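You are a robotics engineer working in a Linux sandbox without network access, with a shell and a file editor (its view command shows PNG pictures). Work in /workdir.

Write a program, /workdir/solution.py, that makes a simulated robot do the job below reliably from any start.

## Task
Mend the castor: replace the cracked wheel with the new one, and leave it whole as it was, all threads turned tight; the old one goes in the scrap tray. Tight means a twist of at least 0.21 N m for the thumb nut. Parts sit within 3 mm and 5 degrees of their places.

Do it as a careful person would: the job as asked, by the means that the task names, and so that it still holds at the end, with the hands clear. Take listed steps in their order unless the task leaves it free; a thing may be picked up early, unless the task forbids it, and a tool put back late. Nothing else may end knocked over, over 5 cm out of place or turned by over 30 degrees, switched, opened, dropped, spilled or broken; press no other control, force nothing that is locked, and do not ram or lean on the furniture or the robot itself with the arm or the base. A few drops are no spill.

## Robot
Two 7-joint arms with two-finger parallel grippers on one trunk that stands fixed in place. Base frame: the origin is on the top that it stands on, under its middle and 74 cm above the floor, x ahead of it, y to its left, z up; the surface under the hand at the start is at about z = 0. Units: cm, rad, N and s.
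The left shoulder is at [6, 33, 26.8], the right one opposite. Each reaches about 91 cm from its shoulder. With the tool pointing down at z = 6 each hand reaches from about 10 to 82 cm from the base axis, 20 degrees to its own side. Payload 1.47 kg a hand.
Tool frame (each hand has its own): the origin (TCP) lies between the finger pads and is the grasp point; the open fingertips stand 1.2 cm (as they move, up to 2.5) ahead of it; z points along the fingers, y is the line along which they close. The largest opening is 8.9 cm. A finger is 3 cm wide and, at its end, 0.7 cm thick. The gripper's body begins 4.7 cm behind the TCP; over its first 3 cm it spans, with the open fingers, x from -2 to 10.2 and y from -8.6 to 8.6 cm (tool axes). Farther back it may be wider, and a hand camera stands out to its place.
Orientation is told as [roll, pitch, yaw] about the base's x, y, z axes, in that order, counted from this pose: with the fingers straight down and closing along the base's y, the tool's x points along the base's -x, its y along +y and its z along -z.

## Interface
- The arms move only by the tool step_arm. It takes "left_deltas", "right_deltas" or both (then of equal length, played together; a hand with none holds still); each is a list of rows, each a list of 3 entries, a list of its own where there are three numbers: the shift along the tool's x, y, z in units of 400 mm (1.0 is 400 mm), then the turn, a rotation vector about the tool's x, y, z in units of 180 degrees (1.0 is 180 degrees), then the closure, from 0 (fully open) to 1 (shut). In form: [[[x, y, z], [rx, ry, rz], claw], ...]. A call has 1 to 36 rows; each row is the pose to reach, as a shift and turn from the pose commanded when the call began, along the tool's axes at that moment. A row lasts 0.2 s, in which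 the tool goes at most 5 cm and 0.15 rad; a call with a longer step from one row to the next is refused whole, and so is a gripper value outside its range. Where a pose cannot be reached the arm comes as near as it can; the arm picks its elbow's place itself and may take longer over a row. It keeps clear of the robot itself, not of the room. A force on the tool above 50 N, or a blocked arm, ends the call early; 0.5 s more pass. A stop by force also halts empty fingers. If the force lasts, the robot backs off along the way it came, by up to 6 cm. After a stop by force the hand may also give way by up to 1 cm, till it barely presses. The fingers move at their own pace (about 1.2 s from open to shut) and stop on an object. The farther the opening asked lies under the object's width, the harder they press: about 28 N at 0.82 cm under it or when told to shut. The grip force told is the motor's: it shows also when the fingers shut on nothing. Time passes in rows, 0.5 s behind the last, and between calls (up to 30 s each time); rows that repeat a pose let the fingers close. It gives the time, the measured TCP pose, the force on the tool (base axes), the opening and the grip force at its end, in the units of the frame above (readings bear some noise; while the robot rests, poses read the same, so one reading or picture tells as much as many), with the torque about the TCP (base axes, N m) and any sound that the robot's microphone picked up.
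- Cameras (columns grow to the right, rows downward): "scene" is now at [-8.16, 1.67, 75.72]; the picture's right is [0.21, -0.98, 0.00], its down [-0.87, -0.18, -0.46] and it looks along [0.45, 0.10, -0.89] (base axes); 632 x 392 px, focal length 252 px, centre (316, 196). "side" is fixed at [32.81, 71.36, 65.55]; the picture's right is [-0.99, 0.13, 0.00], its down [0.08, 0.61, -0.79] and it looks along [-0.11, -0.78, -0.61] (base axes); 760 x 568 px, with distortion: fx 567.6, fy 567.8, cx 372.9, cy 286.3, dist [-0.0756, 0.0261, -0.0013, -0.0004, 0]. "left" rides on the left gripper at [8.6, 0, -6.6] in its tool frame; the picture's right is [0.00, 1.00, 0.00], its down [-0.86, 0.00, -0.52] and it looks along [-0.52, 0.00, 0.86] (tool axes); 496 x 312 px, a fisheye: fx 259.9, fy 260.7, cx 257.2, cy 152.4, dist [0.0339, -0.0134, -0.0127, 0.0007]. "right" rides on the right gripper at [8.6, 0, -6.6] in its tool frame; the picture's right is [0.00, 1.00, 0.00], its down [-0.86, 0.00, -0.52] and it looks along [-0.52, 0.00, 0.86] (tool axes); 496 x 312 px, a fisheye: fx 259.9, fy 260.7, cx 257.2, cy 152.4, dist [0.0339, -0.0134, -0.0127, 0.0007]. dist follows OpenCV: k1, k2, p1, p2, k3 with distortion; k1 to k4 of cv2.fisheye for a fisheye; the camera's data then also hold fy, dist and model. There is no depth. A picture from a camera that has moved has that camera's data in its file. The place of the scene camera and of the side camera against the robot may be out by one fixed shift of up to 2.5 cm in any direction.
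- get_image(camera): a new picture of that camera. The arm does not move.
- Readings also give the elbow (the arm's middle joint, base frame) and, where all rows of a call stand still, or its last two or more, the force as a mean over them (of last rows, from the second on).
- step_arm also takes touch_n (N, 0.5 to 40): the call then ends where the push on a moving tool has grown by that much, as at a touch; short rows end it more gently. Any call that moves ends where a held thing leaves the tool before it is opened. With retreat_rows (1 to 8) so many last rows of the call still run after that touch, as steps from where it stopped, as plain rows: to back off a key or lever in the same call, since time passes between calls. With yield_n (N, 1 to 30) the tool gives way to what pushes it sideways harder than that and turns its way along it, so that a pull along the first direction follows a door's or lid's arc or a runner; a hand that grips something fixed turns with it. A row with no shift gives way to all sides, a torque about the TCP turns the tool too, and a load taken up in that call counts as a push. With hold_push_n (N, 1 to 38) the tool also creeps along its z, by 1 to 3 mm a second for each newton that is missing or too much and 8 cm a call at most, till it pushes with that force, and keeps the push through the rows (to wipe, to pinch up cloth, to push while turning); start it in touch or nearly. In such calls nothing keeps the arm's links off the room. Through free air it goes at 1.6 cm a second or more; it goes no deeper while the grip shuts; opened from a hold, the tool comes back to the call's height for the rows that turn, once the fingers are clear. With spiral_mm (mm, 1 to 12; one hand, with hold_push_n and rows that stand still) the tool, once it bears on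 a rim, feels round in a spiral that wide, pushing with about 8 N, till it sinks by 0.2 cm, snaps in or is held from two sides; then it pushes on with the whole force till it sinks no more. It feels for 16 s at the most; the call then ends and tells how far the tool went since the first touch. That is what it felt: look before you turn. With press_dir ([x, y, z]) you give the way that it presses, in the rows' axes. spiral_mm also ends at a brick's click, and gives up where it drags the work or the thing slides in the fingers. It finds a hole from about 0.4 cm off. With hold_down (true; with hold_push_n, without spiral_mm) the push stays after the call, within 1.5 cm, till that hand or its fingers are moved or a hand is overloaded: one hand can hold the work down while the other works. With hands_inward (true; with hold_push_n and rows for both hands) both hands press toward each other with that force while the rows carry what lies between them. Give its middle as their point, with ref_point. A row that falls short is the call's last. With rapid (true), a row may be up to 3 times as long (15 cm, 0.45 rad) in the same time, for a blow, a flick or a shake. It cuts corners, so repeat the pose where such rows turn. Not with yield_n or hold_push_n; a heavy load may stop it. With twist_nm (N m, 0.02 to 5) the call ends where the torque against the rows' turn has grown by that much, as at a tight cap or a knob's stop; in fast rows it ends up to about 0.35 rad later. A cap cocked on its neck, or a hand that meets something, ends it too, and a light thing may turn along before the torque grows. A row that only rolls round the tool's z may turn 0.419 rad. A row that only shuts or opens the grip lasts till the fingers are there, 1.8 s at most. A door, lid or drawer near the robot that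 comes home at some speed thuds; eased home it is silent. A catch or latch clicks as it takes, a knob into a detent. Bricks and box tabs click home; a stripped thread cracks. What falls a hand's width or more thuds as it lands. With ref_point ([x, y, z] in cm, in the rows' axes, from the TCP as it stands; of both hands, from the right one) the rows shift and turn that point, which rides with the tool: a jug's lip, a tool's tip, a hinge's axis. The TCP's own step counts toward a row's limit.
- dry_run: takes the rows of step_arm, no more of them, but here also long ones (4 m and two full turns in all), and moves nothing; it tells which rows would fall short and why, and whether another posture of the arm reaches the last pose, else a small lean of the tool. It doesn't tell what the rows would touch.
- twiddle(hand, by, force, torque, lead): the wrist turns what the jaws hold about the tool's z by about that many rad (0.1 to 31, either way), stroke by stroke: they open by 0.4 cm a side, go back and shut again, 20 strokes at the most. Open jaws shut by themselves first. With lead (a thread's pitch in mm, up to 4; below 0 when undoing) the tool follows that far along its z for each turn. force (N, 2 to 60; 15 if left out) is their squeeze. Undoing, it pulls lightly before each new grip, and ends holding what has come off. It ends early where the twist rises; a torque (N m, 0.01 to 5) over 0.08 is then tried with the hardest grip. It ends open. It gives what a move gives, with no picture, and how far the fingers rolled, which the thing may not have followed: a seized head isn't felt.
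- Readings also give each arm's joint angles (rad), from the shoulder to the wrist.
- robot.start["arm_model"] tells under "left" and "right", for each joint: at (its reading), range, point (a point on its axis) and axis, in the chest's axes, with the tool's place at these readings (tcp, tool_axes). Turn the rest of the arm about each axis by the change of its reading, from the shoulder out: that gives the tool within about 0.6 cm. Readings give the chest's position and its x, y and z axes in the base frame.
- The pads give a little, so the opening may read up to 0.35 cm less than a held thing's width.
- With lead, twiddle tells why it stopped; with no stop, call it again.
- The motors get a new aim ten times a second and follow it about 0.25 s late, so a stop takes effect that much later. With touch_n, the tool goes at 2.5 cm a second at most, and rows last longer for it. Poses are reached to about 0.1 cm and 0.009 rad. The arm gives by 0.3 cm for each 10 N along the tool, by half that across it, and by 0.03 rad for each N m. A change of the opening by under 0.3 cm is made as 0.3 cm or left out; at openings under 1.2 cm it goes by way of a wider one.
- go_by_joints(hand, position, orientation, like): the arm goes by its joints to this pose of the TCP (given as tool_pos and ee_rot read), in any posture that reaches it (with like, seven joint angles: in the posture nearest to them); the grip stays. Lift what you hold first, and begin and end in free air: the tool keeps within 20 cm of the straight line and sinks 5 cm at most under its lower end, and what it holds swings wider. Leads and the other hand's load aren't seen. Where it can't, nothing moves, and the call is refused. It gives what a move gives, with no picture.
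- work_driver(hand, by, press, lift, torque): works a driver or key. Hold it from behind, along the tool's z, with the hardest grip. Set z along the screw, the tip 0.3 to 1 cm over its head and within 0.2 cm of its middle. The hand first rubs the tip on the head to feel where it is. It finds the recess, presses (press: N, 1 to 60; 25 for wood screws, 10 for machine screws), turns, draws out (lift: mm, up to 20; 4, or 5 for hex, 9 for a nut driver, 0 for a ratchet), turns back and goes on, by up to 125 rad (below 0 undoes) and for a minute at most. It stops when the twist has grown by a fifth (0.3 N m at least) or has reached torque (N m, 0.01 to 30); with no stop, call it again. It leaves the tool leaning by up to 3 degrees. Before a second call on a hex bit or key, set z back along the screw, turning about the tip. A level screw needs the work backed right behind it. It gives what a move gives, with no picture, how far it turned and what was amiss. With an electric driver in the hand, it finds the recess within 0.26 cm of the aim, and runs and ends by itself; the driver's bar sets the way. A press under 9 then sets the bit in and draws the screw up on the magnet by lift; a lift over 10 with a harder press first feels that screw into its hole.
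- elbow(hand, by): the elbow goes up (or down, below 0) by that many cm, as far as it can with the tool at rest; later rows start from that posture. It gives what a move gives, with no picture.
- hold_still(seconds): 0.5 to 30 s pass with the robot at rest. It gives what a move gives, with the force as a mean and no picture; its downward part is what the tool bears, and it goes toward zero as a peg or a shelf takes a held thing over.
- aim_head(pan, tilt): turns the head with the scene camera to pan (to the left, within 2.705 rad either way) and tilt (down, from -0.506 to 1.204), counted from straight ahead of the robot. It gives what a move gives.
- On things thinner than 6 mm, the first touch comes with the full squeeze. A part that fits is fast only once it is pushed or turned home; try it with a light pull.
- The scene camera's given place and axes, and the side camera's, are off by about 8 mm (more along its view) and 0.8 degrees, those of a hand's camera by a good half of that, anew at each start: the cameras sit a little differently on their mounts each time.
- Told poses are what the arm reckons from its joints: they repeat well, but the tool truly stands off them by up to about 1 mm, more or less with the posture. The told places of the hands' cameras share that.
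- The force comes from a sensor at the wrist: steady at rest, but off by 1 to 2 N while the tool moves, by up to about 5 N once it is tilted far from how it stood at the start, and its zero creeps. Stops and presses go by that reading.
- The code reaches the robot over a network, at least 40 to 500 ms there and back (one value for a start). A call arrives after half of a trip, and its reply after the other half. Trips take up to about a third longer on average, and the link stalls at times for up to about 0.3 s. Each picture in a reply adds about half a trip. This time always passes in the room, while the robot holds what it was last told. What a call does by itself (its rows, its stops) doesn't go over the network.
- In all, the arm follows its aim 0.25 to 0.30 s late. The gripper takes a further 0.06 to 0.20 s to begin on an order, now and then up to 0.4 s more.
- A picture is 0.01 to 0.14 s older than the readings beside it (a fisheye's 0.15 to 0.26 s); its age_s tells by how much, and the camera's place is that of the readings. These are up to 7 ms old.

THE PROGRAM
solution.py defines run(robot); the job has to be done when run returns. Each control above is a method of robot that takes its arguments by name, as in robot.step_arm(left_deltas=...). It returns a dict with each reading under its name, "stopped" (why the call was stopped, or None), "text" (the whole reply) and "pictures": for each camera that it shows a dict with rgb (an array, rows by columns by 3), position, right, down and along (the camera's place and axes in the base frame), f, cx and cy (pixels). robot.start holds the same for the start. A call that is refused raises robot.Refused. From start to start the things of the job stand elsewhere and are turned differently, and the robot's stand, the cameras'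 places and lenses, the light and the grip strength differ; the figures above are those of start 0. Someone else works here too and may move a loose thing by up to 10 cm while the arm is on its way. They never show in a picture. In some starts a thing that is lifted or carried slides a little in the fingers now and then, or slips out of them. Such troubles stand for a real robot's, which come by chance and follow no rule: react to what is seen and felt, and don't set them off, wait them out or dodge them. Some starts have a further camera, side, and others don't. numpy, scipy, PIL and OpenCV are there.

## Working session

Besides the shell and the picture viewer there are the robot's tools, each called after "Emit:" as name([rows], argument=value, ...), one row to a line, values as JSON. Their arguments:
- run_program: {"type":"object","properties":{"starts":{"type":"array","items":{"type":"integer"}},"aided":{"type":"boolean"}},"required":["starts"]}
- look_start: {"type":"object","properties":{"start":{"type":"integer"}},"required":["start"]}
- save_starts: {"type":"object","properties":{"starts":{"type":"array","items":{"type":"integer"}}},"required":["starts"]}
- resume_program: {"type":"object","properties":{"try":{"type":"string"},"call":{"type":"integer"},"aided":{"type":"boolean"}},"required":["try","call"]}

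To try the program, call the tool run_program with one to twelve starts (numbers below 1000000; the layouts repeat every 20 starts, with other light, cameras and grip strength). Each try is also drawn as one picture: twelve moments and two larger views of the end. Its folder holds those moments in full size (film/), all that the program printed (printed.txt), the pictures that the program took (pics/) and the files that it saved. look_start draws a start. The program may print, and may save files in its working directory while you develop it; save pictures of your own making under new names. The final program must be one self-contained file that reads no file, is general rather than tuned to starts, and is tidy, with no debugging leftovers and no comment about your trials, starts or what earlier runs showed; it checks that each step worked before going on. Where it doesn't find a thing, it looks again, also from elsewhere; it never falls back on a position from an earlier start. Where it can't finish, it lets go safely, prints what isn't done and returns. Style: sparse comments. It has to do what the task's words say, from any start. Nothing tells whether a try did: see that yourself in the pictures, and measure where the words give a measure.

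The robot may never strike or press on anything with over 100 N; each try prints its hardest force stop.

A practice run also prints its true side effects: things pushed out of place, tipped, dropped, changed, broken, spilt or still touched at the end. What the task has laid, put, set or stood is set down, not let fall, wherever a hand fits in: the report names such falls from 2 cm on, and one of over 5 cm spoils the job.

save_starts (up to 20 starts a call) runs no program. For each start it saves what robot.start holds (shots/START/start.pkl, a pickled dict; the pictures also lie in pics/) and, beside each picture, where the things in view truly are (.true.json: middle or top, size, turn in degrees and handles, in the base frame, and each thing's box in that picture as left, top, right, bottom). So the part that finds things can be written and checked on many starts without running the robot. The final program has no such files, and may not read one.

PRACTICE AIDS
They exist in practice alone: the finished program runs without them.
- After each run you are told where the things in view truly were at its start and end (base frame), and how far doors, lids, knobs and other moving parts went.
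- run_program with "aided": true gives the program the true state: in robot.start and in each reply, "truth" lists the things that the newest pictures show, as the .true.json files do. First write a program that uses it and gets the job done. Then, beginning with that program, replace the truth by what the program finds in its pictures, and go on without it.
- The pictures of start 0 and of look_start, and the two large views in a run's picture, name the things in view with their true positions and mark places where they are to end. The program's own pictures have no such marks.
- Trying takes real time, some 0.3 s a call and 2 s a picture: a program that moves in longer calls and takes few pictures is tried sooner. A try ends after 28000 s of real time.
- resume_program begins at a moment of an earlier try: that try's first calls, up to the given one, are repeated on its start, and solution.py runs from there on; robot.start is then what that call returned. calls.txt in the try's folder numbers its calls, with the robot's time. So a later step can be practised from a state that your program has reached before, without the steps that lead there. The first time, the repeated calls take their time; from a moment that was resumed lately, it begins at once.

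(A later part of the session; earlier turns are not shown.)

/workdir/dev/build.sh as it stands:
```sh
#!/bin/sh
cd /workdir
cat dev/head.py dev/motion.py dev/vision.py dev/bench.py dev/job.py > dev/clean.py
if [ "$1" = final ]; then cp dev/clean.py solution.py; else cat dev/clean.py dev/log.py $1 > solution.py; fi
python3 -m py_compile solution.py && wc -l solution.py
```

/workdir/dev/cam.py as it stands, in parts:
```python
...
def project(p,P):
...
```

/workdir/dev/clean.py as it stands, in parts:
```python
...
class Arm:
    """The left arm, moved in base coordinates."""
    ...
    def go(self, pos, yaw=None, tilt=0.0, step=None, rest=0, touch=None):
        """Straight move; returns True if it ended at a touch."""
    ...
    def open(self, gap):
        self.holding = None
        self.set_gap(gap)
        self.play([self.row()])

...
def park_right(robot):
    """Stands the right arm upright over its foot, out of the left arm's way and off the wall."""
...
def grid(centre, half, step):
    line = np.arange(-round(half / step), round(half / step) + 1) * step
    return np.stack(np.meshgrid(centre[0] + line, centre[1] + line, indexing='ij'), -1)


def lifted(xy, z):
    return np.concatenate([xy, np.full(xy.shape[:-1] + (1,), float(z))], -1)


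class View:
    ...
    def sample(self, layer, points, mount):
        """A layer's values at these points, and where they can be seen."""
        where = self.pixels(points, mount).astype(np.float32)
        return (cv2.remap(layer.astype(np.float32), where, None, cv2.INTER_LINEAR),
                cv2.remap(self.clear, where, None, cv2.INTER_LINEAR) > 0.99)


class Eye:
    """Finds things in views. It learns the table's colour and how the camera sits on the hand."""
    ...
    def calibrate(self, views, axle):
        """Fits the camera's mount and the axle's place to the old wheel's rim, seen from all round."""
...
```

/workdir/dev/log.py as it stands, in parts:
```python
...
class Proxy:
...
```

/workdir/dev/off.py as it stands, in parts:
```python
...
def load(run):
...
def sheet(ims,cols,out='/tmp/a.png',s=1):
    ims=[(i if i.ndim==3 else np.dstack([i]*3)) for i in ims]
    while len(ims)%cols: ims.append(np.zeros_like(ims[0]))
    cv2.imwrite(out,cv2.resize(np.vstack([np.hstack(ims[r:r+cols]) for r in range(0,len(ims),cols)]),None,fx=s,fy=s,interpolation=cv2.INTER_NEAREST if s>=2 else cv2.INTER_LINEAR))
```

```bash
cd /workdir; cat dev/job.py; cat dev/log.py dev/off.py dev/ev.sh
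```

```text
SURVEY = (((42, 28, 40), 1.0), ((30, 8, 40), 0.0), ((28, -18, 40), 0.0), ((36, -4, 40), 2.6))
SECOND_SURVEY = (((45, -18, 34), 2.0), ((24, -20, 34), 1.2), ((26, 2, 34), 1.0), ((50, 12, 34), 0.0), ((40, 42, 34), 2.4))
LOOKS = {CAP: cap_look, NUT: nut_look, GUARD: guard_look, WHEEL: wheel_look, OLD_WHEEL: wheel_look}


class Job:
    def __init__(self, robot):
        self.robot, self.arm = robot, Arm(robot)
        self.eye = self.bench = self.axle = self.yaw = self.strokes = None

    # Looking

    def survey(self, poses):
        arm, views = self.arm, []
        arm.go(at(arm.pos, max(arm.pos[2], 36)), tilt=arm.tilt)
        for pos, yaw in poses:
            arm.go(pos, yaw, 0.3, rest=2)
            views.append(arm.view())
        return views

    def look_round(self):
        self.arm.last = park_right(self.robot)
        views = []
        for poses in (SURVEY, SECOND_SURVEY):
            views += self.survey(poses)
            eye = self.eye = Eye(views)
            axle, castor_score = eye.find(views, castor_look, (38, 0), 45, 0.4)
            wheel, wheel_score = eye.find(views, wheel_look, (38, 0), 55, 0.4, [(axle, 10)])
            tray, turn, tray_score = eye.find_tray(views, (38, 0), 55)
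            if castor_score > 0.3 and wheel_score > 0.62 and tray_score > 0.4:
                break
        else:
            raise Trouble('the castor, the new wheel or the tray is not to be seen')
        self.bench = Bench(eye, views, axle, wheel, tray, turn)
        self.yaw = easy_yaw(axle) - 0.6
        close = []
        self.travel(axle, 26, easy_yaw(axle) + 0.8)
        for wrist, z in ((0.8, 26), (2.36, 17.5), (0.79, 17.5), (-0.79, 17.5), (-2.36, 17.5), (-0.6, 23)):
            self.arm.go(at(axle, z), easy_yaw(axle) + wrist, rest=2)
            close.append(self.arm.view())
        self.axle, misfit = eye.calibrate(close, axle)
        if misfit > 0.8 or np.linalg.norm(self.axle - axle) > 2:
            raise Trouble('the axle is not clearly seen')
        self.bench = Bench(eye, views, self.axle, eye.find(views, wheel_look, wheel, 3, 0.3)[0], tray, turn)

    def spot(self, views, part, centre, half, step):
        """Where a part stands in these views, or None."""
        avoid = [(self.axle, 6)]
        if part in (WHEEL, OLD_WHEEL):
            avoid += [(place, 6) for other, place in self.bench.places.items() if other.radius > 4 and other is not part]
        place, score = self.eye.find(views, LOOKS[part], centre, half, step, avoid)
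        return place if score > 0.6 else None

    def hover(self, part, place, z):
        """Brings the hand over a place, or as near as the arm can, with the camera on it."""
        arm, bench, tilt = self.arm, self.bench, lean_for(place)
        wrists = np.arange(-4, 5) * 0.6 if tilt == 0 else np.array([0, -0.4, 0.4])
        yaws = sorted(easy_yaw(place) + wrists, key=lambda yaw: 0.1 * abs(wrap(yaw - easy_yaw(place) + 0.6))
                      - min(bench.hand_room(part, place, yaw), 3))
        self.rise(place)
        inward = (self.axle - place) / max(np.linalg.norm(self.axle - place), 1)
        for back in (0, 5, 10):
            for yaw in yaws[:5]:
                over = place + inward * back - heading(yaw) * z * np.tan(tilt) * 0.5
                if arm.reaches(at(over, z), yaw, tilt):
                    self.travel(over, z, yaw, tilt)
                    return
        raise Trouble(f'the {part.name} is out of reach')

    def locate(self, part):
        """Finds a loose part, first where it was last, and leaves the hand over it."""
        place = self.bench.places[part]
        for poses in (None, SURVEY, SECOND_SURVEY):
            if poses:
                place = self.spot(self.survey(poses), part, (38, 0), 58, 0.3)
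            for _ in range(3):
                if place is None:
                    break
                self.hover(part, place, 23 if self.bench.room(self.bench.tall, place[None])[0] < 12 else 19)
                last, place = place, self.spot([self.arm.view()], part, place, 13, 0.15)
                if place is not None and np.linalg.norm(place - last) < 2.5:
                    self.bench.places[part] = place
                    return place
        raise Trouble(f'the {part.name} is not to be found')

    # Carrying

    def rise(self, place):
        """Goes up to the height that clears the way to a place, and gives that height."""
        arm, part = self.arm, self.arm.holding
        if np.linalg.norm(place - arm.pos[:2]) < 3:
            return 0
        level = self.bench.travel_height(arm.pos, place, part.grip if part else 2.6)
        if arm.pos[2] < level - 0.3:
            arm.go(at(arm.pos, level), tilt=arm.tilt)
        return level

    def travel(self, place, z, yaw=None, tilt=0.0):
        level = self.rise(place)
        if z < level - 0.3:
            self.arm.go(at(place, level), yaw, tilt)
        self.arm.go(at(place, z), yaw, tilt, rest=2)

    def grasp(self, part, pos, yaw, tilt=0.0):
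        """Lowers the open fingers round a part and shuts them; tells whether it is between them."""
        arm = self.arm
        if arm.go(pos, yaw, tilt, step=0.5, touch=7):
            return False
        arm.settle(pos, yaw, tilt, within=0.06)
        return arm.shut(part)

    def grip_yaws(self, part, place):
        """The best yaw to take a part with, after one across it that centres it, if there is room."""
        wrists = np.arange(-13, 14) * np.pi / 16
        if lean_for(place):
            wrists = wrists[np.abs(wrists) < 0.45]
        room = {wrist: min(self.bench.hand_room(part, place, easy_yaw(place) + wrist), 3.0) for wrist in wrists}
        plans = [((one,), room[one] - 3.5) for one in wrists]
        plans += [((one, two), min(room[one], room[two]) - 10 * (min(room[one], room[two]) < 0.5))
                  for one in wrists for two in wrists if abs(abs(one - two) - np.pi / 2) < 0.01]
        plans.sort(key=lambda plan: -plan[1] + 0.1 * abs(plan[0][-1] + 0.6) + 0.1 * abs(plan[0][0]))
        for plan, _ in plans[:24:2] + [plan for plan in plans if len(plan[0]) == 1][:12]:
            yaws = [easy_yaw(place) + wrist for wrist in plan]
            if all(self.arm.reaches(at(place, part.grip), yaw, lean_for(place)) for yaw in yaws):
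                return yaws
        raise Trouble(f'the {part.name} is out of reach')

    def pick(self, part, floor=0.0):
        """Takes a part from the table."""
        arm = self.arm
        for _ in range(4):
            arm.set_gap(part.opening)
            place = self.locate(part)
            tilt, yaws = lean_for(place), self.grip_yaws(part, place)
            reach = tip_reach(part.width)
            z = floor + part.grip + reach * (np.cos(tilt) - 1) + 1.5 * np.sin(tilt)
            back = heading(yaws[0]) * min(2 * tilt, 0.6)
            arm.go(at(place - back, arm.pos[2]), yaws[0], tilt)
            arm.go(at(place - back, z + 5.5), yaws[0], tilt, step=2, rest=2)
            seen = self.spot([arm.view()], part, place, 3, 0.08)
            if seen is not None and np.linalg.norm(seen - place) < 1.2:
                place = seen
                for yaw in yaws:
                    if arm.holding:
                        arm.open(part.opening)
                        arm.go(at(arm.pos, z + 0.4), yaw)
                    if not self.grasp(part, at(place - back, z), yaw, tilt):
                        break
                if arm.holding:
                    self.bench.places[part] = place
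                    return
            arm.open(part.opening)
            arm.go(at(arm.pos, 19), tilt=tilt)
        raise Trouble(f'the {part.name} could not be taken')

    def set_down(self, part, place, floor=0.0):
        arm = self.arm
        tilt, yaw = max(arm.tilt, 0) * (arm.tilt > 0.1), easy_yaw(place) - 0.6
        self.travel(place, floor + part.grip + 2.5, yaw, tilt)
        if not arm.go(at(place, floor + part.grip - 0.7), yaw, tilt, step=0.15, touch=2.5):
            raise Trouble(f'the {part.name} met no table')
        height = arm.pos[2] - part.grip
        arm.open(part.opening)
        self.bench.places[part] = np.array(place)
        arm.go(at(place, arm.pos[2] + 4), yaw, tilt, step=1.5)
        return height

    # Taking apart

    def grip_on_axle(self, part, z=None, yaw=None):
        arm, yaw = self.arm, self.yaw if yaw is None else yaw
        arm.set_gap(part.opening)
        self.travel(self.axle, 17.5, yaw)
        if not self.grasp(part, at(self.axle, z or part.seat + part.grip), yaw):
            raise Trouble(f'the {part.name} is not on the axle')

    def feel_axle(self):
        """Shut on the fixed cap, the fingers draw the hand onto the axle along their line."""
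        arm, z = self.arm, CAP.seat + CAP.grip
        self.grip_on_axle(CAP, yaw=self.yaw + np.pi / 2)
        for yaw in (self.yaw, None):
            arm.nudge()
            line = arm.rot[:2, 1]
            self.axle = self.axle + line * ((arm.pos[:2] - self.axle) @ line)
            if yaw is not None:
                arm.open(CAP.opening)
                arm.go(at(self.axle, z), yaw)
                self.grasp(CAP, at(self.axle, z), yaw)

    def lift_off(self, part):
        arm = self.arm
        if arm.go(at(self.axle, STUD_TOP + part.grip + 0.8), step=0.4, touch=12):
            raise Trouble(f'the {part.name} does not come off')

    def pull_cap(self):
        arm = self.arm
        for _ in range(22):
            arm.nudge(UP * 0.1)
            if arm.heard('pop'):
                arm.nudge()
                return
        raise Trouble('the cap does not come off')

    def held_fast(self):
        """A light pull on the part in the fingers."""
        arm = self.arm
        arm.nudge()
        before = arm.force[2]
        arm.nudge(UP * 0.18)
        pull = before - arm.force[2]
        arm.nudge(UP * -0.18)
        return pull > 1.5

    def regrip_nut(self, wrist, z):
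        arm = self.arm
        arm.open(NUT.opening)
        arm.play(arm.roll_rows(arm.wrist - wrist))
        arm.settle(at(self.axle, z))
        if not arm.shut(NUT):
            raise Trouble('the nut is not between the fingers')

    def unscrew(self):
        arm, z = self.arm, NUT.seat + NUT.grip
        self.grip_on_axle(NUT, yaw=easy_yaw(self.axle) - 2.7)
        for self.strokes in range(1, 13):
            angle = WRIST_LIMIT - arm.wrist
            rise = angle / (2 * np.pi) * PITCH
            arm.play(arm.roll_rows(-angle, -rise))
            if arm.stopped:
                raise Trouble('the nut does not turn')
            if not self.held_fast():
                return
            z = min(z + rise, NUT.lands + NUT.grip)
            self.regrip_nut(-WRIST_LIMIT, z)
        raise Trouble('the nut does not come off')

    def take_off(self, part):
        if part is CAP:
            self.feel_axle()
            self.pull_cap()
        elif part is NUT:
            self.unscrew()
        else:
            self.grip_on_axle(part)
        self.lift_off(part)

    def remove(self, part, place, floor=0.0):
        """Brings a part from the axle to a place, going after it if it slips."""
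        for _ in range(5):
            try:
                if part in self.bench.places:
                    self.pick(part)
                else:
                    self.take_off(part)
                return self.set_down(part, place, floor)
            except Slipped:
                self.after_slip(part)
        raise Trouble(f'the {part.name} keeps slipping')

    def after_slip(self, part):
        arm = self.arm
        arm.open(part.opening)
        self.bench.places.pop(part, None)
        if np.linalg.norm(arm.pos[:2] - self.axle) > 1 or arm.pos[2] - part.grip > STUD_TOP:
            self.bench.places[part] = arm.pos[:2]
        arm.go(at(arm.pos, max(arm.pos[2], 19)), tilt=arm.tilt, rest=3)
        arm.view()

    def park(self, part):
        self.remove(part, self.bench.free_spot(part))

    def find_tray(self):
        bench = self.bench
        self.travel(bench.tray, 30, easy_yaw(bench.tray) - 0.6, 0.3)
        tray, turn, score = self.eye.find_tray([self.arm.view()], bench.tray, 13)
        for poses in (SURVEY, SECOND_SURVEY):
            if score < 0.35:
                tray, turn, score = self.eye.find_tray(self.survey(poses), (38, 0), 55)
        if score < 0.35:
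            raise Trouble('the tray is not to be found')
        bench.tray, bench.tray_turn = tray, turn

    def scrap(self):
        self.find_tray()
        self.remove(OLD_WHEEL, self.bench.tray, TRAY_FLOOR)
        self.hover(OLD_WHEEL, self.bench.tray, 24)
        view = self.arm.view()
        place, score = self.eye.find([view], lambda ring: wheel_look(ring, TRAY_FLOOR), self.bench.tray, 8, 0.2)
        tray, turn, tray_score = self.eye.find_tray([view], place, 5, empty=False)
        if score < 0.6 or tray_score < 0.35:
            raise Trouble('the cracked wheel is not in the tray')

    # Putting together

    def slide_on(self, part):
        """Lowers the held part over the stud; tells whether it went all the way."""
        arm = self.arm
        over = at(self.axle, STUD_TOP + part.grip + 1.2)
        self.travel(self.axle, over[2], self.yaw)
        arm.settle(over, self.yaw)
        goal = part.lands + part.grip
        for _ in range(4):
            arm.go(at(arm.pos, goal - 0.7), self.yaw, step=0.15, touch=3)
            if arm.pos[2] < goal + 0.45:
                return True
            arm.play([arm.row()] * 4, hold_push_n=8, spiral_mm=5)
            if arm.pos[2] < goal + 0.45:
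                return True
        return False

    def put_on(self, part):
        arm = self.arm
        for _ in range(7):
            try:
                if part in self.bench.places:
                    self.pick(part)
                else:
                    self.grip_on_axle(part, part.lands + part.grip)
                    self.lift_off(part)
                if arm.tilt < 0.1 and self.slide_on(part):
                    self.bench.places.pop(part, None)
                    return
                self.set_down(part, self.bench.free_spot(part))
            except Slipped:
                self.after_slip(part)
        raise Trouble(f'the {part.name} does not go on the axle')

    def let_go(self, part):
        self.arm.open(part.opening)
        self.arm.go(at(self.axle, 17.5), step=1.5)

    def fit(self, part):
        self.put_on(part)
        self.let_go(part)

    def screw_on(self):
        arm, z = self.arm, NUT.lands + NUT.grip
        self.put_on(NUT)
        for stroke in range(14):
            self.regrip_nut(WRIST_LIMIT, z)
            step = 0.25 if stroke < self.strokes - 1 else 0.05
            while arm.wrist > 0.1 - WRIST_LIMIT:
                angle = min(arm.wrist + WRIST_LIMIT, 35 * step)
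                wrist = arm.wrist
                arm.play(arm.roll_rows(angle, angle / (2 * np.pi) * PITCH, step), twist_nm=0.14)
                z -= (wrist - arm.wrist) / (2 * np.pi) * PITCH
                if arm.stopped and self.tighten():
                    self.let_go(NUT)
                    return
            z = max(z, NUT.seat + NUT.grip - 0.1)
            if stroke == 0 and not self.held_fast():
                raise Trouble('the nut does not take the thread')
        raise Trouble('the nut does not get tight')

    def tighten(self):
        """Turns on in small steps; tells whether the twist has reached its mark."""
        arm = self.arm
        for _ in range(30):
            if arm.wrist < -WRIST_LIMIT - 0.1:
                break
            arm.nudge(turn=0.025)
            if arm.twist > TIGHT:
                return True
        return False

    def press_cap(self):
        arm = self.arm
        self.put_on(CAP)
        self.let_go(CAP)
        arm.shut()
        arm.settle(at(self.axle, 17))
        if not arm.go(at(self.axle, 15.6), step=0.1, touch=2.5):
            raise Trouble('the cap is not on the stud')
        for _ in range(26):
            arm.nudge(np.r_[np.clip(self.axle - arm.pos[:2], -0.1, 0.1), -0.1])
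            if arm.heard('snap') or arm.force[2] > 44:
                break
        snapped = arm.heard('snap')
        arm.go(at(arm.pos, 20), step=1)
        if not snapped:
            raise Trouble('the cap does not snap on')

    def clear_away(self):
        arm = self.arm
        arm.open(min(arm.gap + 2.5, FULL_GAP))
        arm.go(at(arm.pos, max(arm.pos[2], 34)), tilt=arm.tilt)


def run(robot):
    job = Job(robot)
    steps = [('find the castor', job.look_round),
             ('pull off the cap', lambda: job.park(CAP)),
             ('undo the nut', lambda: job.park(NUT)),
             ('take off the guard', lambda: job.park(GUARD)),
             ('put the cracked wheel in the tray', job.scrap),
             ('fit the new wheel', lambda: job.fit(WHEEL)),
             ('fit the guard', lambda: job.fit(GUARD)),
             ('tighten the nut', job.screw_on),
             ('press on the cap', job.press_cap)]
    try:
        while steps:
            steps[0][1]()
            steps.pop(0)
        print('The castor is mended.')
    except (Trouble, robot.Refused) as trouble:
        print(f'Stopped: {trouble}. Not done: {"; ".join(name for name, _ in steps)}.')
    job.clear_away()


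import pickle, traceback
np.set_printoptions(precision=2, suppress=True, linewidth=200)
SHOTS, DEPTH, CALLS = [], [0], [0]
def NOTE(*a):
    with open('log.txt', 'a') as f: f.write(' '.join(str(x) for x in a) + '\n')
class Proxy:
    def __init__(self, robot): self._r = robot; self.start = robot.start; self.Refused = robot.Refused; self.T = {}; self.last = robot.start
    def __getattr__(self, name):
        fn = getattr(self._r, name)
        def call(**kw):
            CALLS[0] += 1
            try: r = fn(**kw)
            except self.Refused as e: NOTE(f'  [{CALLS[0]}] REFUSED', name, e); raise
            tr = r.get('truth') or []
            ch = ''
            for t in tr:
                if 'centre' in t:
                    key = (t['centre'], t.get('tilt'))
                    if self.T.get(t['name']) != key: ch += f" T:{t['name']}{t['centre']}t{t.get('tilt')}y{t.get('yaw')}"
                    self.T[t['name']] = key
            if name == 'get_image':
                l = self.last
                SHOTS.append(dict(call=CALLS[0], pic={k: v for k, v in r['pictures']['left'].items() if k != 'rgb'}, truth=tr, pos=l['left_tool_pos'], rot=l['left_ee_rot'], gap=l['left_finger_gap']))
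                pickle.dump(SHOTS, open('shots.pkl', 'wb')); NOTE(f'  [{CALLS[0]}] pic {len(SHOTS) - 1}', ch)
            elif name == 'dry_run': NOTE(f'  [{CALLS[0]}] dry', r['text'][:140].replace('\n', ' '))
            else:
                self.last = r
                extra = [l[:150] for l in r['text'].split('\n') if not l.startswith(('left_', 'right_', 'clock', 'chest', 'head pan', 'right joints allow', 'left joints allow', 'taken', 'truth'))]
                rows = kw.get('left_deltas') or []; opts = {k: v for k, v in kw.items() if not k.endswith('deltas')}
                NOTE(f"  [{CALLS[0]}] t={r['clock']:.0f} n={len(rows)} p={r['left_tool_pos']} r={r['left_ee_rot']} F={r['left_contact_force']} Mz={r['left_moment'][2]} gap={r['left_finger_gap']} j7={r['left_joint angles'][6]} {opts or ''} {' | '.join(extra)}{ch}")
            return r
        return call
def brief(v):
    if isinstance(v, Part): return v.name
    if isinstance(v, View): return 'view'
    if isinstance(v, (list, tuple)): return '(' + ','.join(brief(x) for x in v) + ')'
    if isinstance(v, float): return f'{v:.2f}'
    return getattr(v, '__name__', None) or str(v)
def trace(cls, names):
    for n in names:
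        def wrap_(fn, n=n):
            def g(self, *a, **k):
                if cls is Job: NOTE('#' * (DEPTH[0] + 1), n, *[brief(x) for x in a])
                DEPTH[0] += 1
                try: v = fn(self, *a, **k)
                except Exception as e:
                    NOTE('!' * DEPTH[0], n, repr(e)); raise
                finally: DEPTH[0] -= 1
                if v is not None and n != 'survey': NOTE('=' * (DEPTH[0] + 1), n, *([brief(x) for x in a[1:2]] if cls is Eye else []), '->', brief(v))
                return v
            return g
        setattr(cls, n, wrap_(getattr(cls, n)))
trace(Job, [n for n, f in vars(Job).items() if callable(f) and n not in ('__init__', 'travel', 'rise', 'spot')])
trace(Eye, ['find', 'find_tray', 'calibrate'])
trace(Bench, ['free_spot'])
_run = run
def run(robot):
    try: _run(Proxy(robot))
    except Exception: NOTE(traceback.format_exc()); raise
import pickle,glob,sys,time,json
for _f in ('head','motion','vision','bench'): exec(open(f'/workdir/dev/{_f}.py').read())
np.set_printoptions(precision=2,suppress=True,linewidth=200)
def load(run):
    S=pickle.load(open(f'/workdir/runs/{run}/shots.pkl','rb'))
    fs=[f for f in sorted(glob.glob(f'/workdir/runs/{run}/pics/*_left.png'),key=lambda f:int(f.split('/')[-1].split('_')[0])) if not f.endswith('/000_left.png')]
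    fs=fs[len(fs)-len(S):]; V=[]
    for s,f in zip(S,fs):
        s['pic']['rgb']=cv2.imread(f)[...,::-1].copy(); s['file']=f
        V.append(View(s['pic'],np.array(s['pos']),Rotation.from_euler('xyz',s['rot']).as_matrix()@DOWN,s['gap']))
        s['T']={t['name']:t for t in s['truth']}
    return S,V
def sheet(ims,cols,out='/tmp/a.png',s=1):
    ims=[(i if i.ndim==3 else np.dstack([i]*3)) for i in ims]
    while len(ims)%cols: ims.append(np.zeros_like(ims[0]))
    cv2.imwrite(out,cv2.resize(np.vstack([np.hstack(ims[r:r+cols]) for r in range(0,len(ims),cols)]),None,fx=s,fy=s,interpolation=cv2.INTER_NEAREST if s>=2 else cv2.INTER_LINEAR))
#!/bin/sh
# events of a run: slips, stops, moves
for d in /workdir/runs/$1_start*; do echo "== $(basename $d): $(tail -1 $d/printed.txt | cut -c1-70)"; grep -n "left the tool\|^!\|REFUSED\|out of reach, appr\|thud\|crack\b\|spiral\|Error" $d/log.txt | grep -v "^[0-9]*:!!" | sed -e 's/ r=\[[^]]*\]//' -e 's/; the commanded pose[^T]*/ /' -e 's/ Mz=[^ ]*//' | cut -c1-${2:-260}; done
```

```bash
cd /workdir; ls runs | tail -30 | tr '\n' ' '; ls runs/015_start5 runs/015_start5/film; cat runs/015_start0/printed.txt | head; python3 - <<'E'
import json
for t in json.load(open('/workdir/shots/0/pics/000_side.true.json')): print({k:v for k,v in t.items() if k!='box'})
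E
```

```text
002_start0 003_start0 004_start0 005_start0 006_start0 007_start0 008_start0 009_start0 010_start0 011_start0 012_start0 013_start12 013_start19 013_start3 014_start0 014_start3 014_start5 015_start0 015_start1 015_start11 015_start14 015_start15 015_start2 015_start4 015_start5 015_start6 015_start7 016_start5 runs/015_start5:
calls.txt
film
film.png
log.txt
pics
printed.txt
shots.pkl
solution.py

runs/015_start5/film:
00_0s.png
01_25s.png
02_52s.png
03_83s.png
04_109s.png
05_138s.png
06_174s.png
07_225s.png
08_280s.png
09_368s.png
10_453s.png
11_556s.png
Stopped: the cap is not to be found. Not done: press on the cap.Traceback (most recent call last):
  File "<stdin>", line 2, in <module>
AttributeError: 'str' object has no attribute 'items'
```

View /workdir/start0/pics/000_side.png

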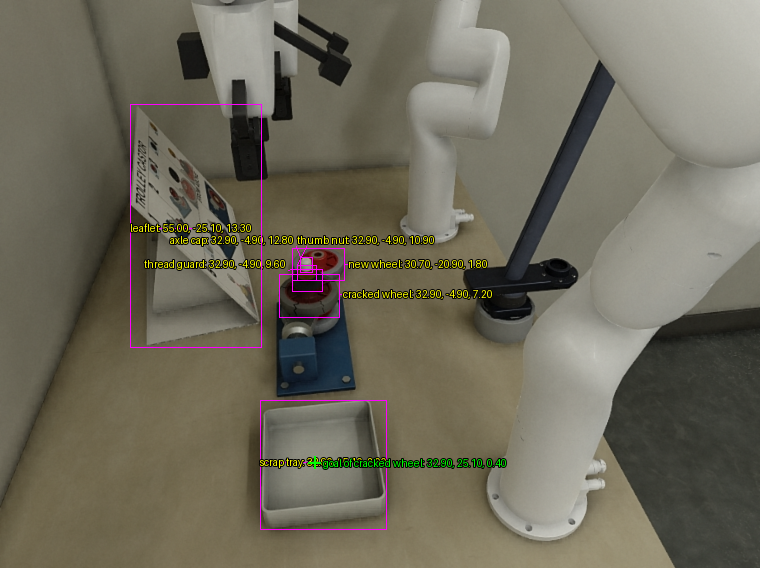

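```bash
cd /workdir; ls runs/015_start5/pics | head -20 | tr '\n' ' '; python3 - <<'E'
import json,cv2,glob,numpy as np
d=json.load(open('/workdir/shots/0/pics/000_side.true.json')); 
print(type(d), list(d)[:5] if isinstance(d,dict) else '')
print(json.dumps(d)[:1500])
fs=sorted(glob.glob('runs/015_start5/pics/*_left.png'))
ims=[cv2.imread(f) for f in (fs[2],fs[3],fs[4],fs[5],fs[6],fs[8])]
cv2.imwrite('/tmp/a.png',np.vstack([np.hstack(ims[:3]),np.hstack(ims[3:])]))
E
```

```text
000_left.json 000_left.png 000_right.json 000_right.png 000_scene.json 000_scene.png 000_side.json 000_side.png 006_left.json 006_left.png 008_left.json 008_left.png 011_left.json 011_left.png 014_left.json 014_left.png 017_left.json 017_left.png 020_left.json 020_left.png <class 'dict'> ['time_s', 'things']
{"time_s": 0.0, "things": [{"name": "new wheel", "centre": [30.7, -20.9, 1.8], "size": [10.0, 10.0, 3.6], "yaw": 149.0, "tilt": 0, "foot_top_z": [0.0, 3.6], "box": [292, 248, 344, 280]}, {"name": "thread guard", "centre": [32.9, -4.9, 9.6], "size": [5.0, 5.0, 1.0], "yaw": -90.0, "tilt": 0, "foot_top_z": [9.1, 10.1], "box": [292, 269, 322, 291]}, {"name": "thumb nut", "centre": [32.9, -4.9, 10.9], "size": [3.0, 3.0, 1.6], "yaw": -90.0, "tilt": 0, "foot_top_z": [10.1, 11.7], "box": [297, 265, 316, 280]}, {"name": "axle cap", "centre": [32.9, -4.9, 12.8], "size": [1.8, 1.8, 1.8], "yaw": -90.0, "tilt": 0, "foot_top_z": [11.9, 13.7], "box": [300, 257, 312, 272]}, {"name": "cracked wheel", "centre": [32.9, -4.9, 7.2], "size": [10.0, 10.0, 3.6], "yaw": -90.0, "tilt": 0, "foot_top_z": [5.4, 9.0], "box": [279, 274, 339, 317]}, {"name": "castor scrap", "top": [32.9, 25.1, 0.4], "size": [15.4, 14.4], "yaw": -90.0}, {"name": "leaflet", "centre": [55.0, -25.1, 13.3], "size": [42.0, 19.3, 26.5], "yaw": -80.0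, "tilt": 0, "foot_top_z": [0.0, 26.5], "box": [130, 104, 261, 347]}, {"name": "scrap tray", "centre": [32.9, 25.1, 2.0], "size": [16.0, 15.0, 4.0], "yaw": -90.0, "tilt": 0, "foot_top_z": [0.0, 4.0], "box": [260, 400, 386, 529]}]}
```

View /tmp/a.png

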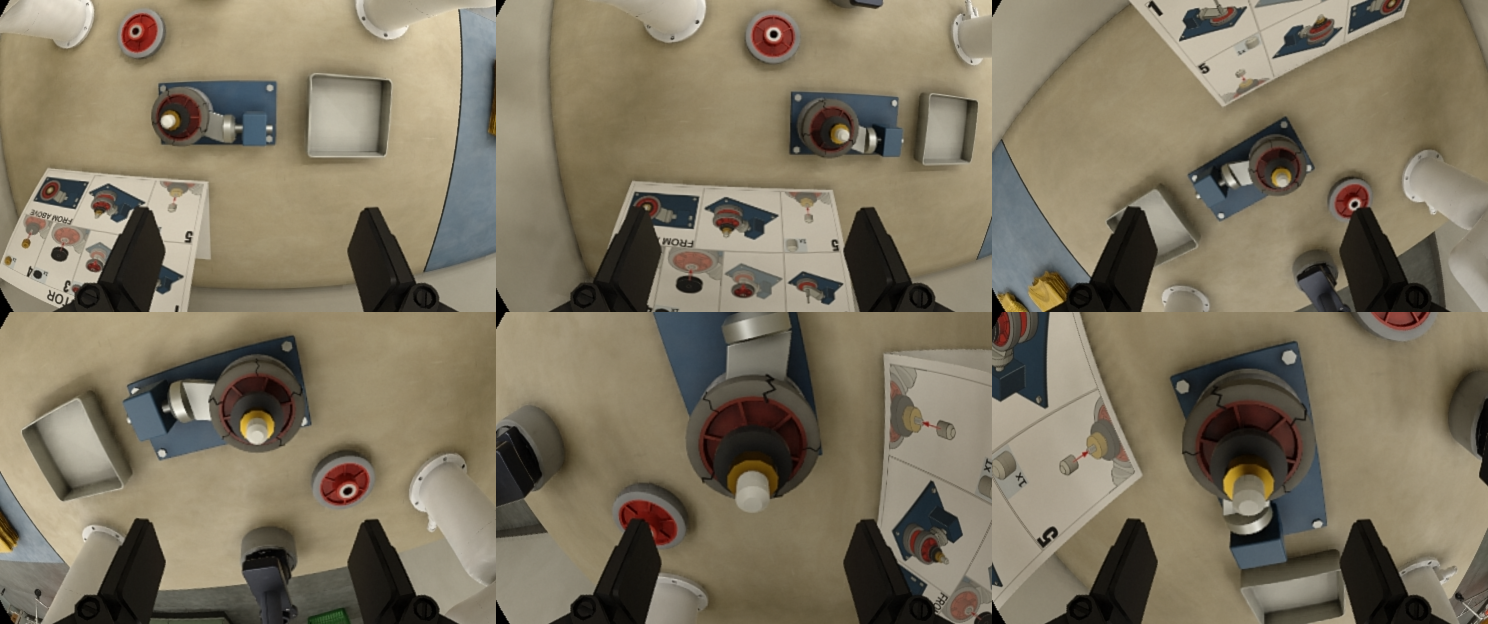

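```bash
cd /workdir; cat > /tmp/m.py <<'E'
exec(open('/workdir/dev/off.py').read())
S,V=load('015_start5')
eye=Eye(V[:4]); ax=np.array(S[4]['T']['cracked wheel']['centre'][:2])
print(eye.calibrate(V[4:10],ax),ax)
ims=[]
for z in (0.6,1.0,5,7,8.5,10):
    cells=grid(ax+[0,5],13,0.06)
    acc=[]
    for v in (V[1],V[3],V[4]):
        ch=[v.sample(v.picture['rgb'][...,c],lifted(cells,z),eye.mount)[0] for c in (2,1,0)]
        acc.append(np.dstack(ch))
    im=np.clip(np.mean(acc,0)*1.5,0,255).astype(np.uint8).copy()
    for k in range(-10,20,5):
        y=int((k+8)/0.06); x=int((k+13)/0.06)
        cv2.line(im,(y,0),(y,12),(0,255,0)); cv2.line(im,(0,x),(12,x),(0,255,0)); cv2.putText(im,str(k),(y+2,22),0,0.35,(0,255,0)); cv2.putText(im,str(k),(14,x+4),0,0.35,(0,255,0))
    cv2.putText(im,f'z={z}',(330,420),0,0.6,(0,0,255)); ims.append(im)
sheet(ims,3)
E
python3 /tmp/m.py
```

```text
(array([27.79, -4.86]), 0.15052949183580877) [27.9 -4.9]
```

View /tmp/a.png

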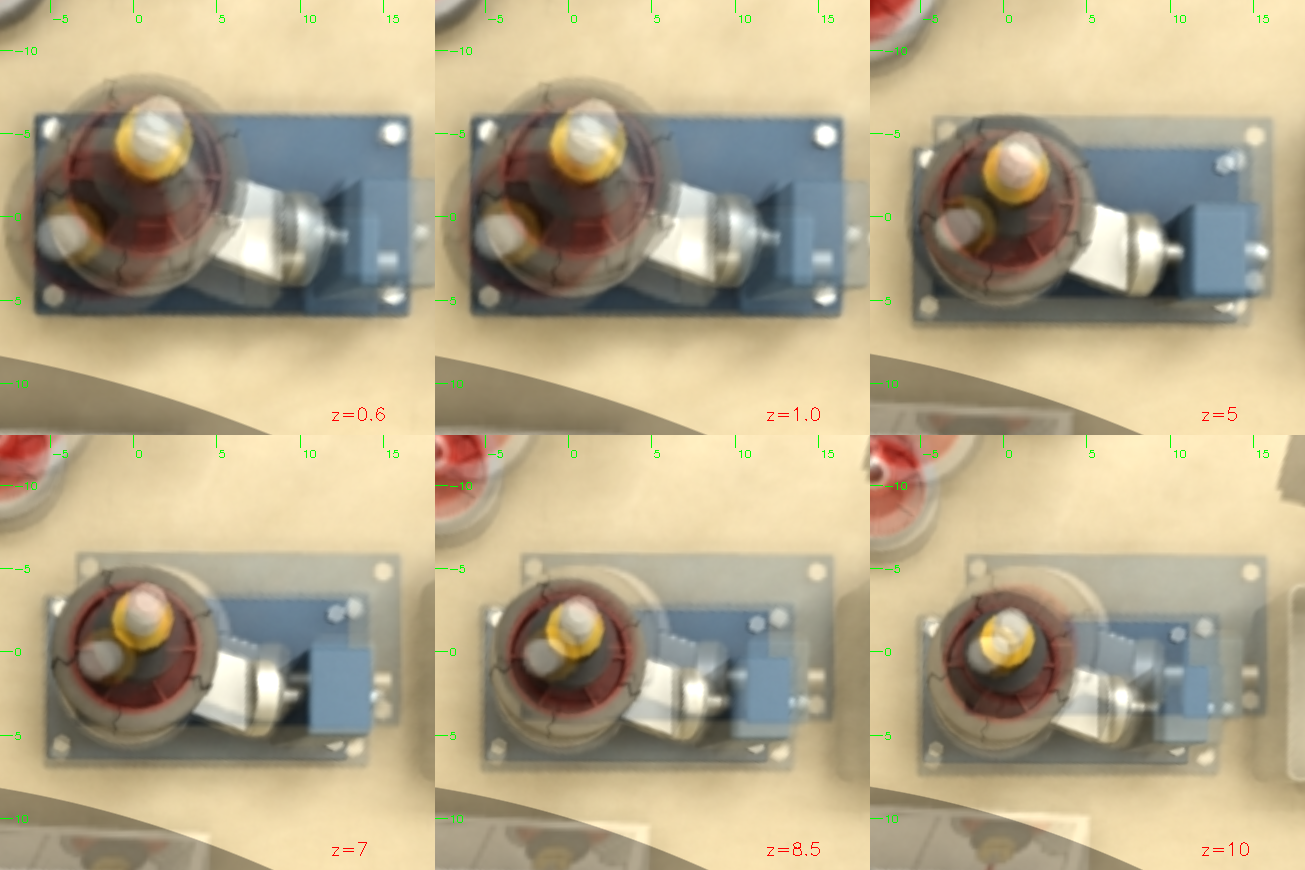

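```bash
cd /workdir; cat dev/cam.py | head -30; cat dev/ex12.py; cat > dev/ex13.py <<'E'
def run(robot):
    robot = Proxy(robot); arm = Arm(robot); arm.last = park_right(robot)
    out = []
    for gap, yaw, tilt in ((8.87, 0.13, 0), (3, 0.13 + np.pi / 2, 0), (5.5, 0.13 + np.pi / 2, 0), (3, np.pi + 0.13, 1.25)):
        arm.open(gap)
        arm.go((38, 30, 30) if tilt == 0 else (55, 30, 30), yaw, tilt, rest=2)
        p = robot._r.get_image(camera='side')['pictures']['side']
        out.append((p, arm.pos, arm.rot, arm.gap, arm.last['left_joint angles']))
    pickle.dump(out, open('hand.pkl', 'wb'))
E
dev/build.sh dev/ex13.py
```

```text
import numpy as np, cv2, json, pickle
def axes(p): return np.array([p['right'],p['down'],p['along']],float)
def project(p,P):
    q=(np.asarray(P,float)-np.array(p['position']))@axes(p).T
    fy=p.get('fy',p['f']); m=p.get('model')
    x,y,z=q[...,0],q[...,1],q[...,2]
    if m=='fisheye':
        r=np.hypot(x,y)+1e-12; t=np.arctan2(r,z); k=p['dist']
        td=t*(1+k[0]*t**2+k[1]*t**4+k[2]*t**6+k[3]*t**8)
        a,b=x/r*td,y/r*td
    else:
        a,b=x/z,y/z
        if m=='radial':
            k=p['dist']; r2=a*a+b*b; s=1+k[0]*r2+k[1]*r2**2+k[4]*r2**3
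            a,b=a*s+2*k[2]*a*b+k[3]*(r2+2*a*a), b*s+k[2]*(r2+2*b*b)+2*k[3]*a*b
    return np.stack([p['cx']+p['f']*a,p['cy']+fy*b],-1),z
def top(p,z=0,xr=(-20,90),yr=(-80,70),s=5):
    xs=np.arange(xr[1],xr[0],-1/s); ys=np.arange(yr[1],yr[0],-1/s)
    X,Y=np.meshgrid(xs,ys,indexing='ij')
    uv,d=project(p,np.stack([X,Y,np.full_like(X,z)],-1))
    uv[d<0]=-1
    return cv2.remap(p['rgb'],uv[...,0].astype('f4'),uv[...,1].astype('f4'),cv2.INTER_LINEAR)
def load(f):
    p=json.load(open(f+'.json')); p['rgb']=cv2.imread(f+'.png')[...,::-1].copy(); return p


def run(robot):
    robot = Proxy(robot); arm = Arm(robot); P = np.array([56., 36.]); yaw = easy_yaw(P)
    arm.set_gap(1.8); arm.go(at(arm.pos, 15)); arm.go(at(P, 12), yaw)
    for tilt in (-0.55, -0.45, -0.3, -0.15, 0, 0.15, 0.3, 0.5, 0.8, 1.0, 1.12, 1.25, 1.35):
        try:
            arm.go(at(P, 5), yaw, tilt); arm.go(at(P, 3.9), yaw, tilt, rest=2)
            t = arm.go(at(P, 0.5), yaw, tilt, step=0.12, touch=3)
            print(tilt, t, arm.pos, round(arm.tilt, 3), arm.gap, 'box', round(2.53 * np.cos(tilt) + 1.5 * abs(np.sin(tilt)), 2), arm.last['left_moment'], arm.last['left_joint angles'])
            arm.go(at(P, 5), yaw, tilt)
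        except Trouble as e: print(tilt, e, arm.last['text'][:200])
    arm.go(at(P, 12), yaw, 0.5)
    arm.go([36, 45, 45], np.pi / 2 + np.pi / 2, 0.0, rest=2)
    for c in ('side', 'scene'):
        try: robot._r.get_image(camera=c)
        except Exception as e: print(e)
939 solution.py
```

Emit:
run_program(starts=[0])

```text
start 0: the program ran to its end; ended at 22 s after 14 calls; force stops 0; side effects: none; picture: runs/017_start0/film.png
truly, at the start (base frame, cm): new wheel middle [30.7, -20.9, 1.8], turned 149.0 degrees; thread guard middle [32.9, -4.9, 9.6], turned -90.0 degrees; thumb nut middle [32.9, -4.9, 10.9], turned -90.0 degrees; axle cap middle [32.9, -4.9, 12.8], turned -90.0 degrees; cracked wheel middle [32.9, -4.9, 7.2], turned -90.0 degrees; castor scrap top [32.9, 25.1, 0.4], turned -90.0 degrees; leaflet middle [55.0, -25.1, 13.3], turned -80.0 degrees; scrap tray middle [32.9, 25.1, 2.0], turned -90.0 degrees
truly, at the end (base frame, cm): new wheel middle [30.7, -20.9, 1.8], turned 149.0 degrees; thread guard middle [32.9, -4.9, 9.6], turned -90.0 degrees; thumb nut middle [32.9, -4.9, 10.9], turned -90.0 degrees; axle cap middle [32.9, -4.9, 12.8], turned -90.0 degrees; cracked wheel middle [32.9, -4.9, 7.2], turned -90.0 degrees; castor scrap top [32.9, 25.1, 0.4], turned -90.0 degrees; scrap tray middle [32.9, 25.1, 2.0], turned -90.0 degrees
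```

```bash
cd /workdir; cat > /tmp/m.py <<'E'
exec(open('/workdir/dev/off.py').read()); exec(open('/workdir/dev/cam.py').read().split('def top')[0])
out=pickle.load(open('/workdir/runs/017_start0/hand.pkl','rb')); ims=[]
for k,(p,pos,rot,gap,j) in enumerate(out):
    a=np.arange(-16,16,0.09); z=np.arange(-40,5,0.09); A,Z=np.meshgrid(a,z)
    loc=np.stack([A,0*A,Z],-1) if k in(0,3) else np.stack([0*A,A,Z],-1)
    uv,_=project(p,pos+loc@rot.T)
    im=cv2.remap(p['rgb'][...,::-1].copy(),uv[...,0].astype('f4'),uv[...,1].astype('f4'),cv2.INTER_LINEAR)
    im=np.clip(im*1.3,0,255).astype(np.uint8)
    for v in range(-15,16,5): x=int((v+16)/0.09); cv2.line(im,(x,0),(x,499),(0,160,0),1); cv2.putText(im,str(v),(x+1,495),0,0.35,(0,0,255))
    for v in range(-35,5,5): y=int((v+40)/0.09); cv2.line(im,(0,y),(355,y),(0,160,0),1); cv2.putText(im,str(v),(1,y-2),0,0.35,(0,0,255))
    ims.append(im); print(j)
sheet(ims,4)
E
python3 /tmp/m.py
```

```text
[0.693, -0.623, -0.456, 2.328, -0.265, 1.389, -2.653]
[0.332, -0.548, -0.188, 2.328, -0.096, 1.356, -1.243]
[0.333, -0.55, -0.185, 2.328, -0.101, 1.36, -1.246]
[0.682, -0.14, -0.316, 2.733, 0.696, -0.82, -0.394]
```

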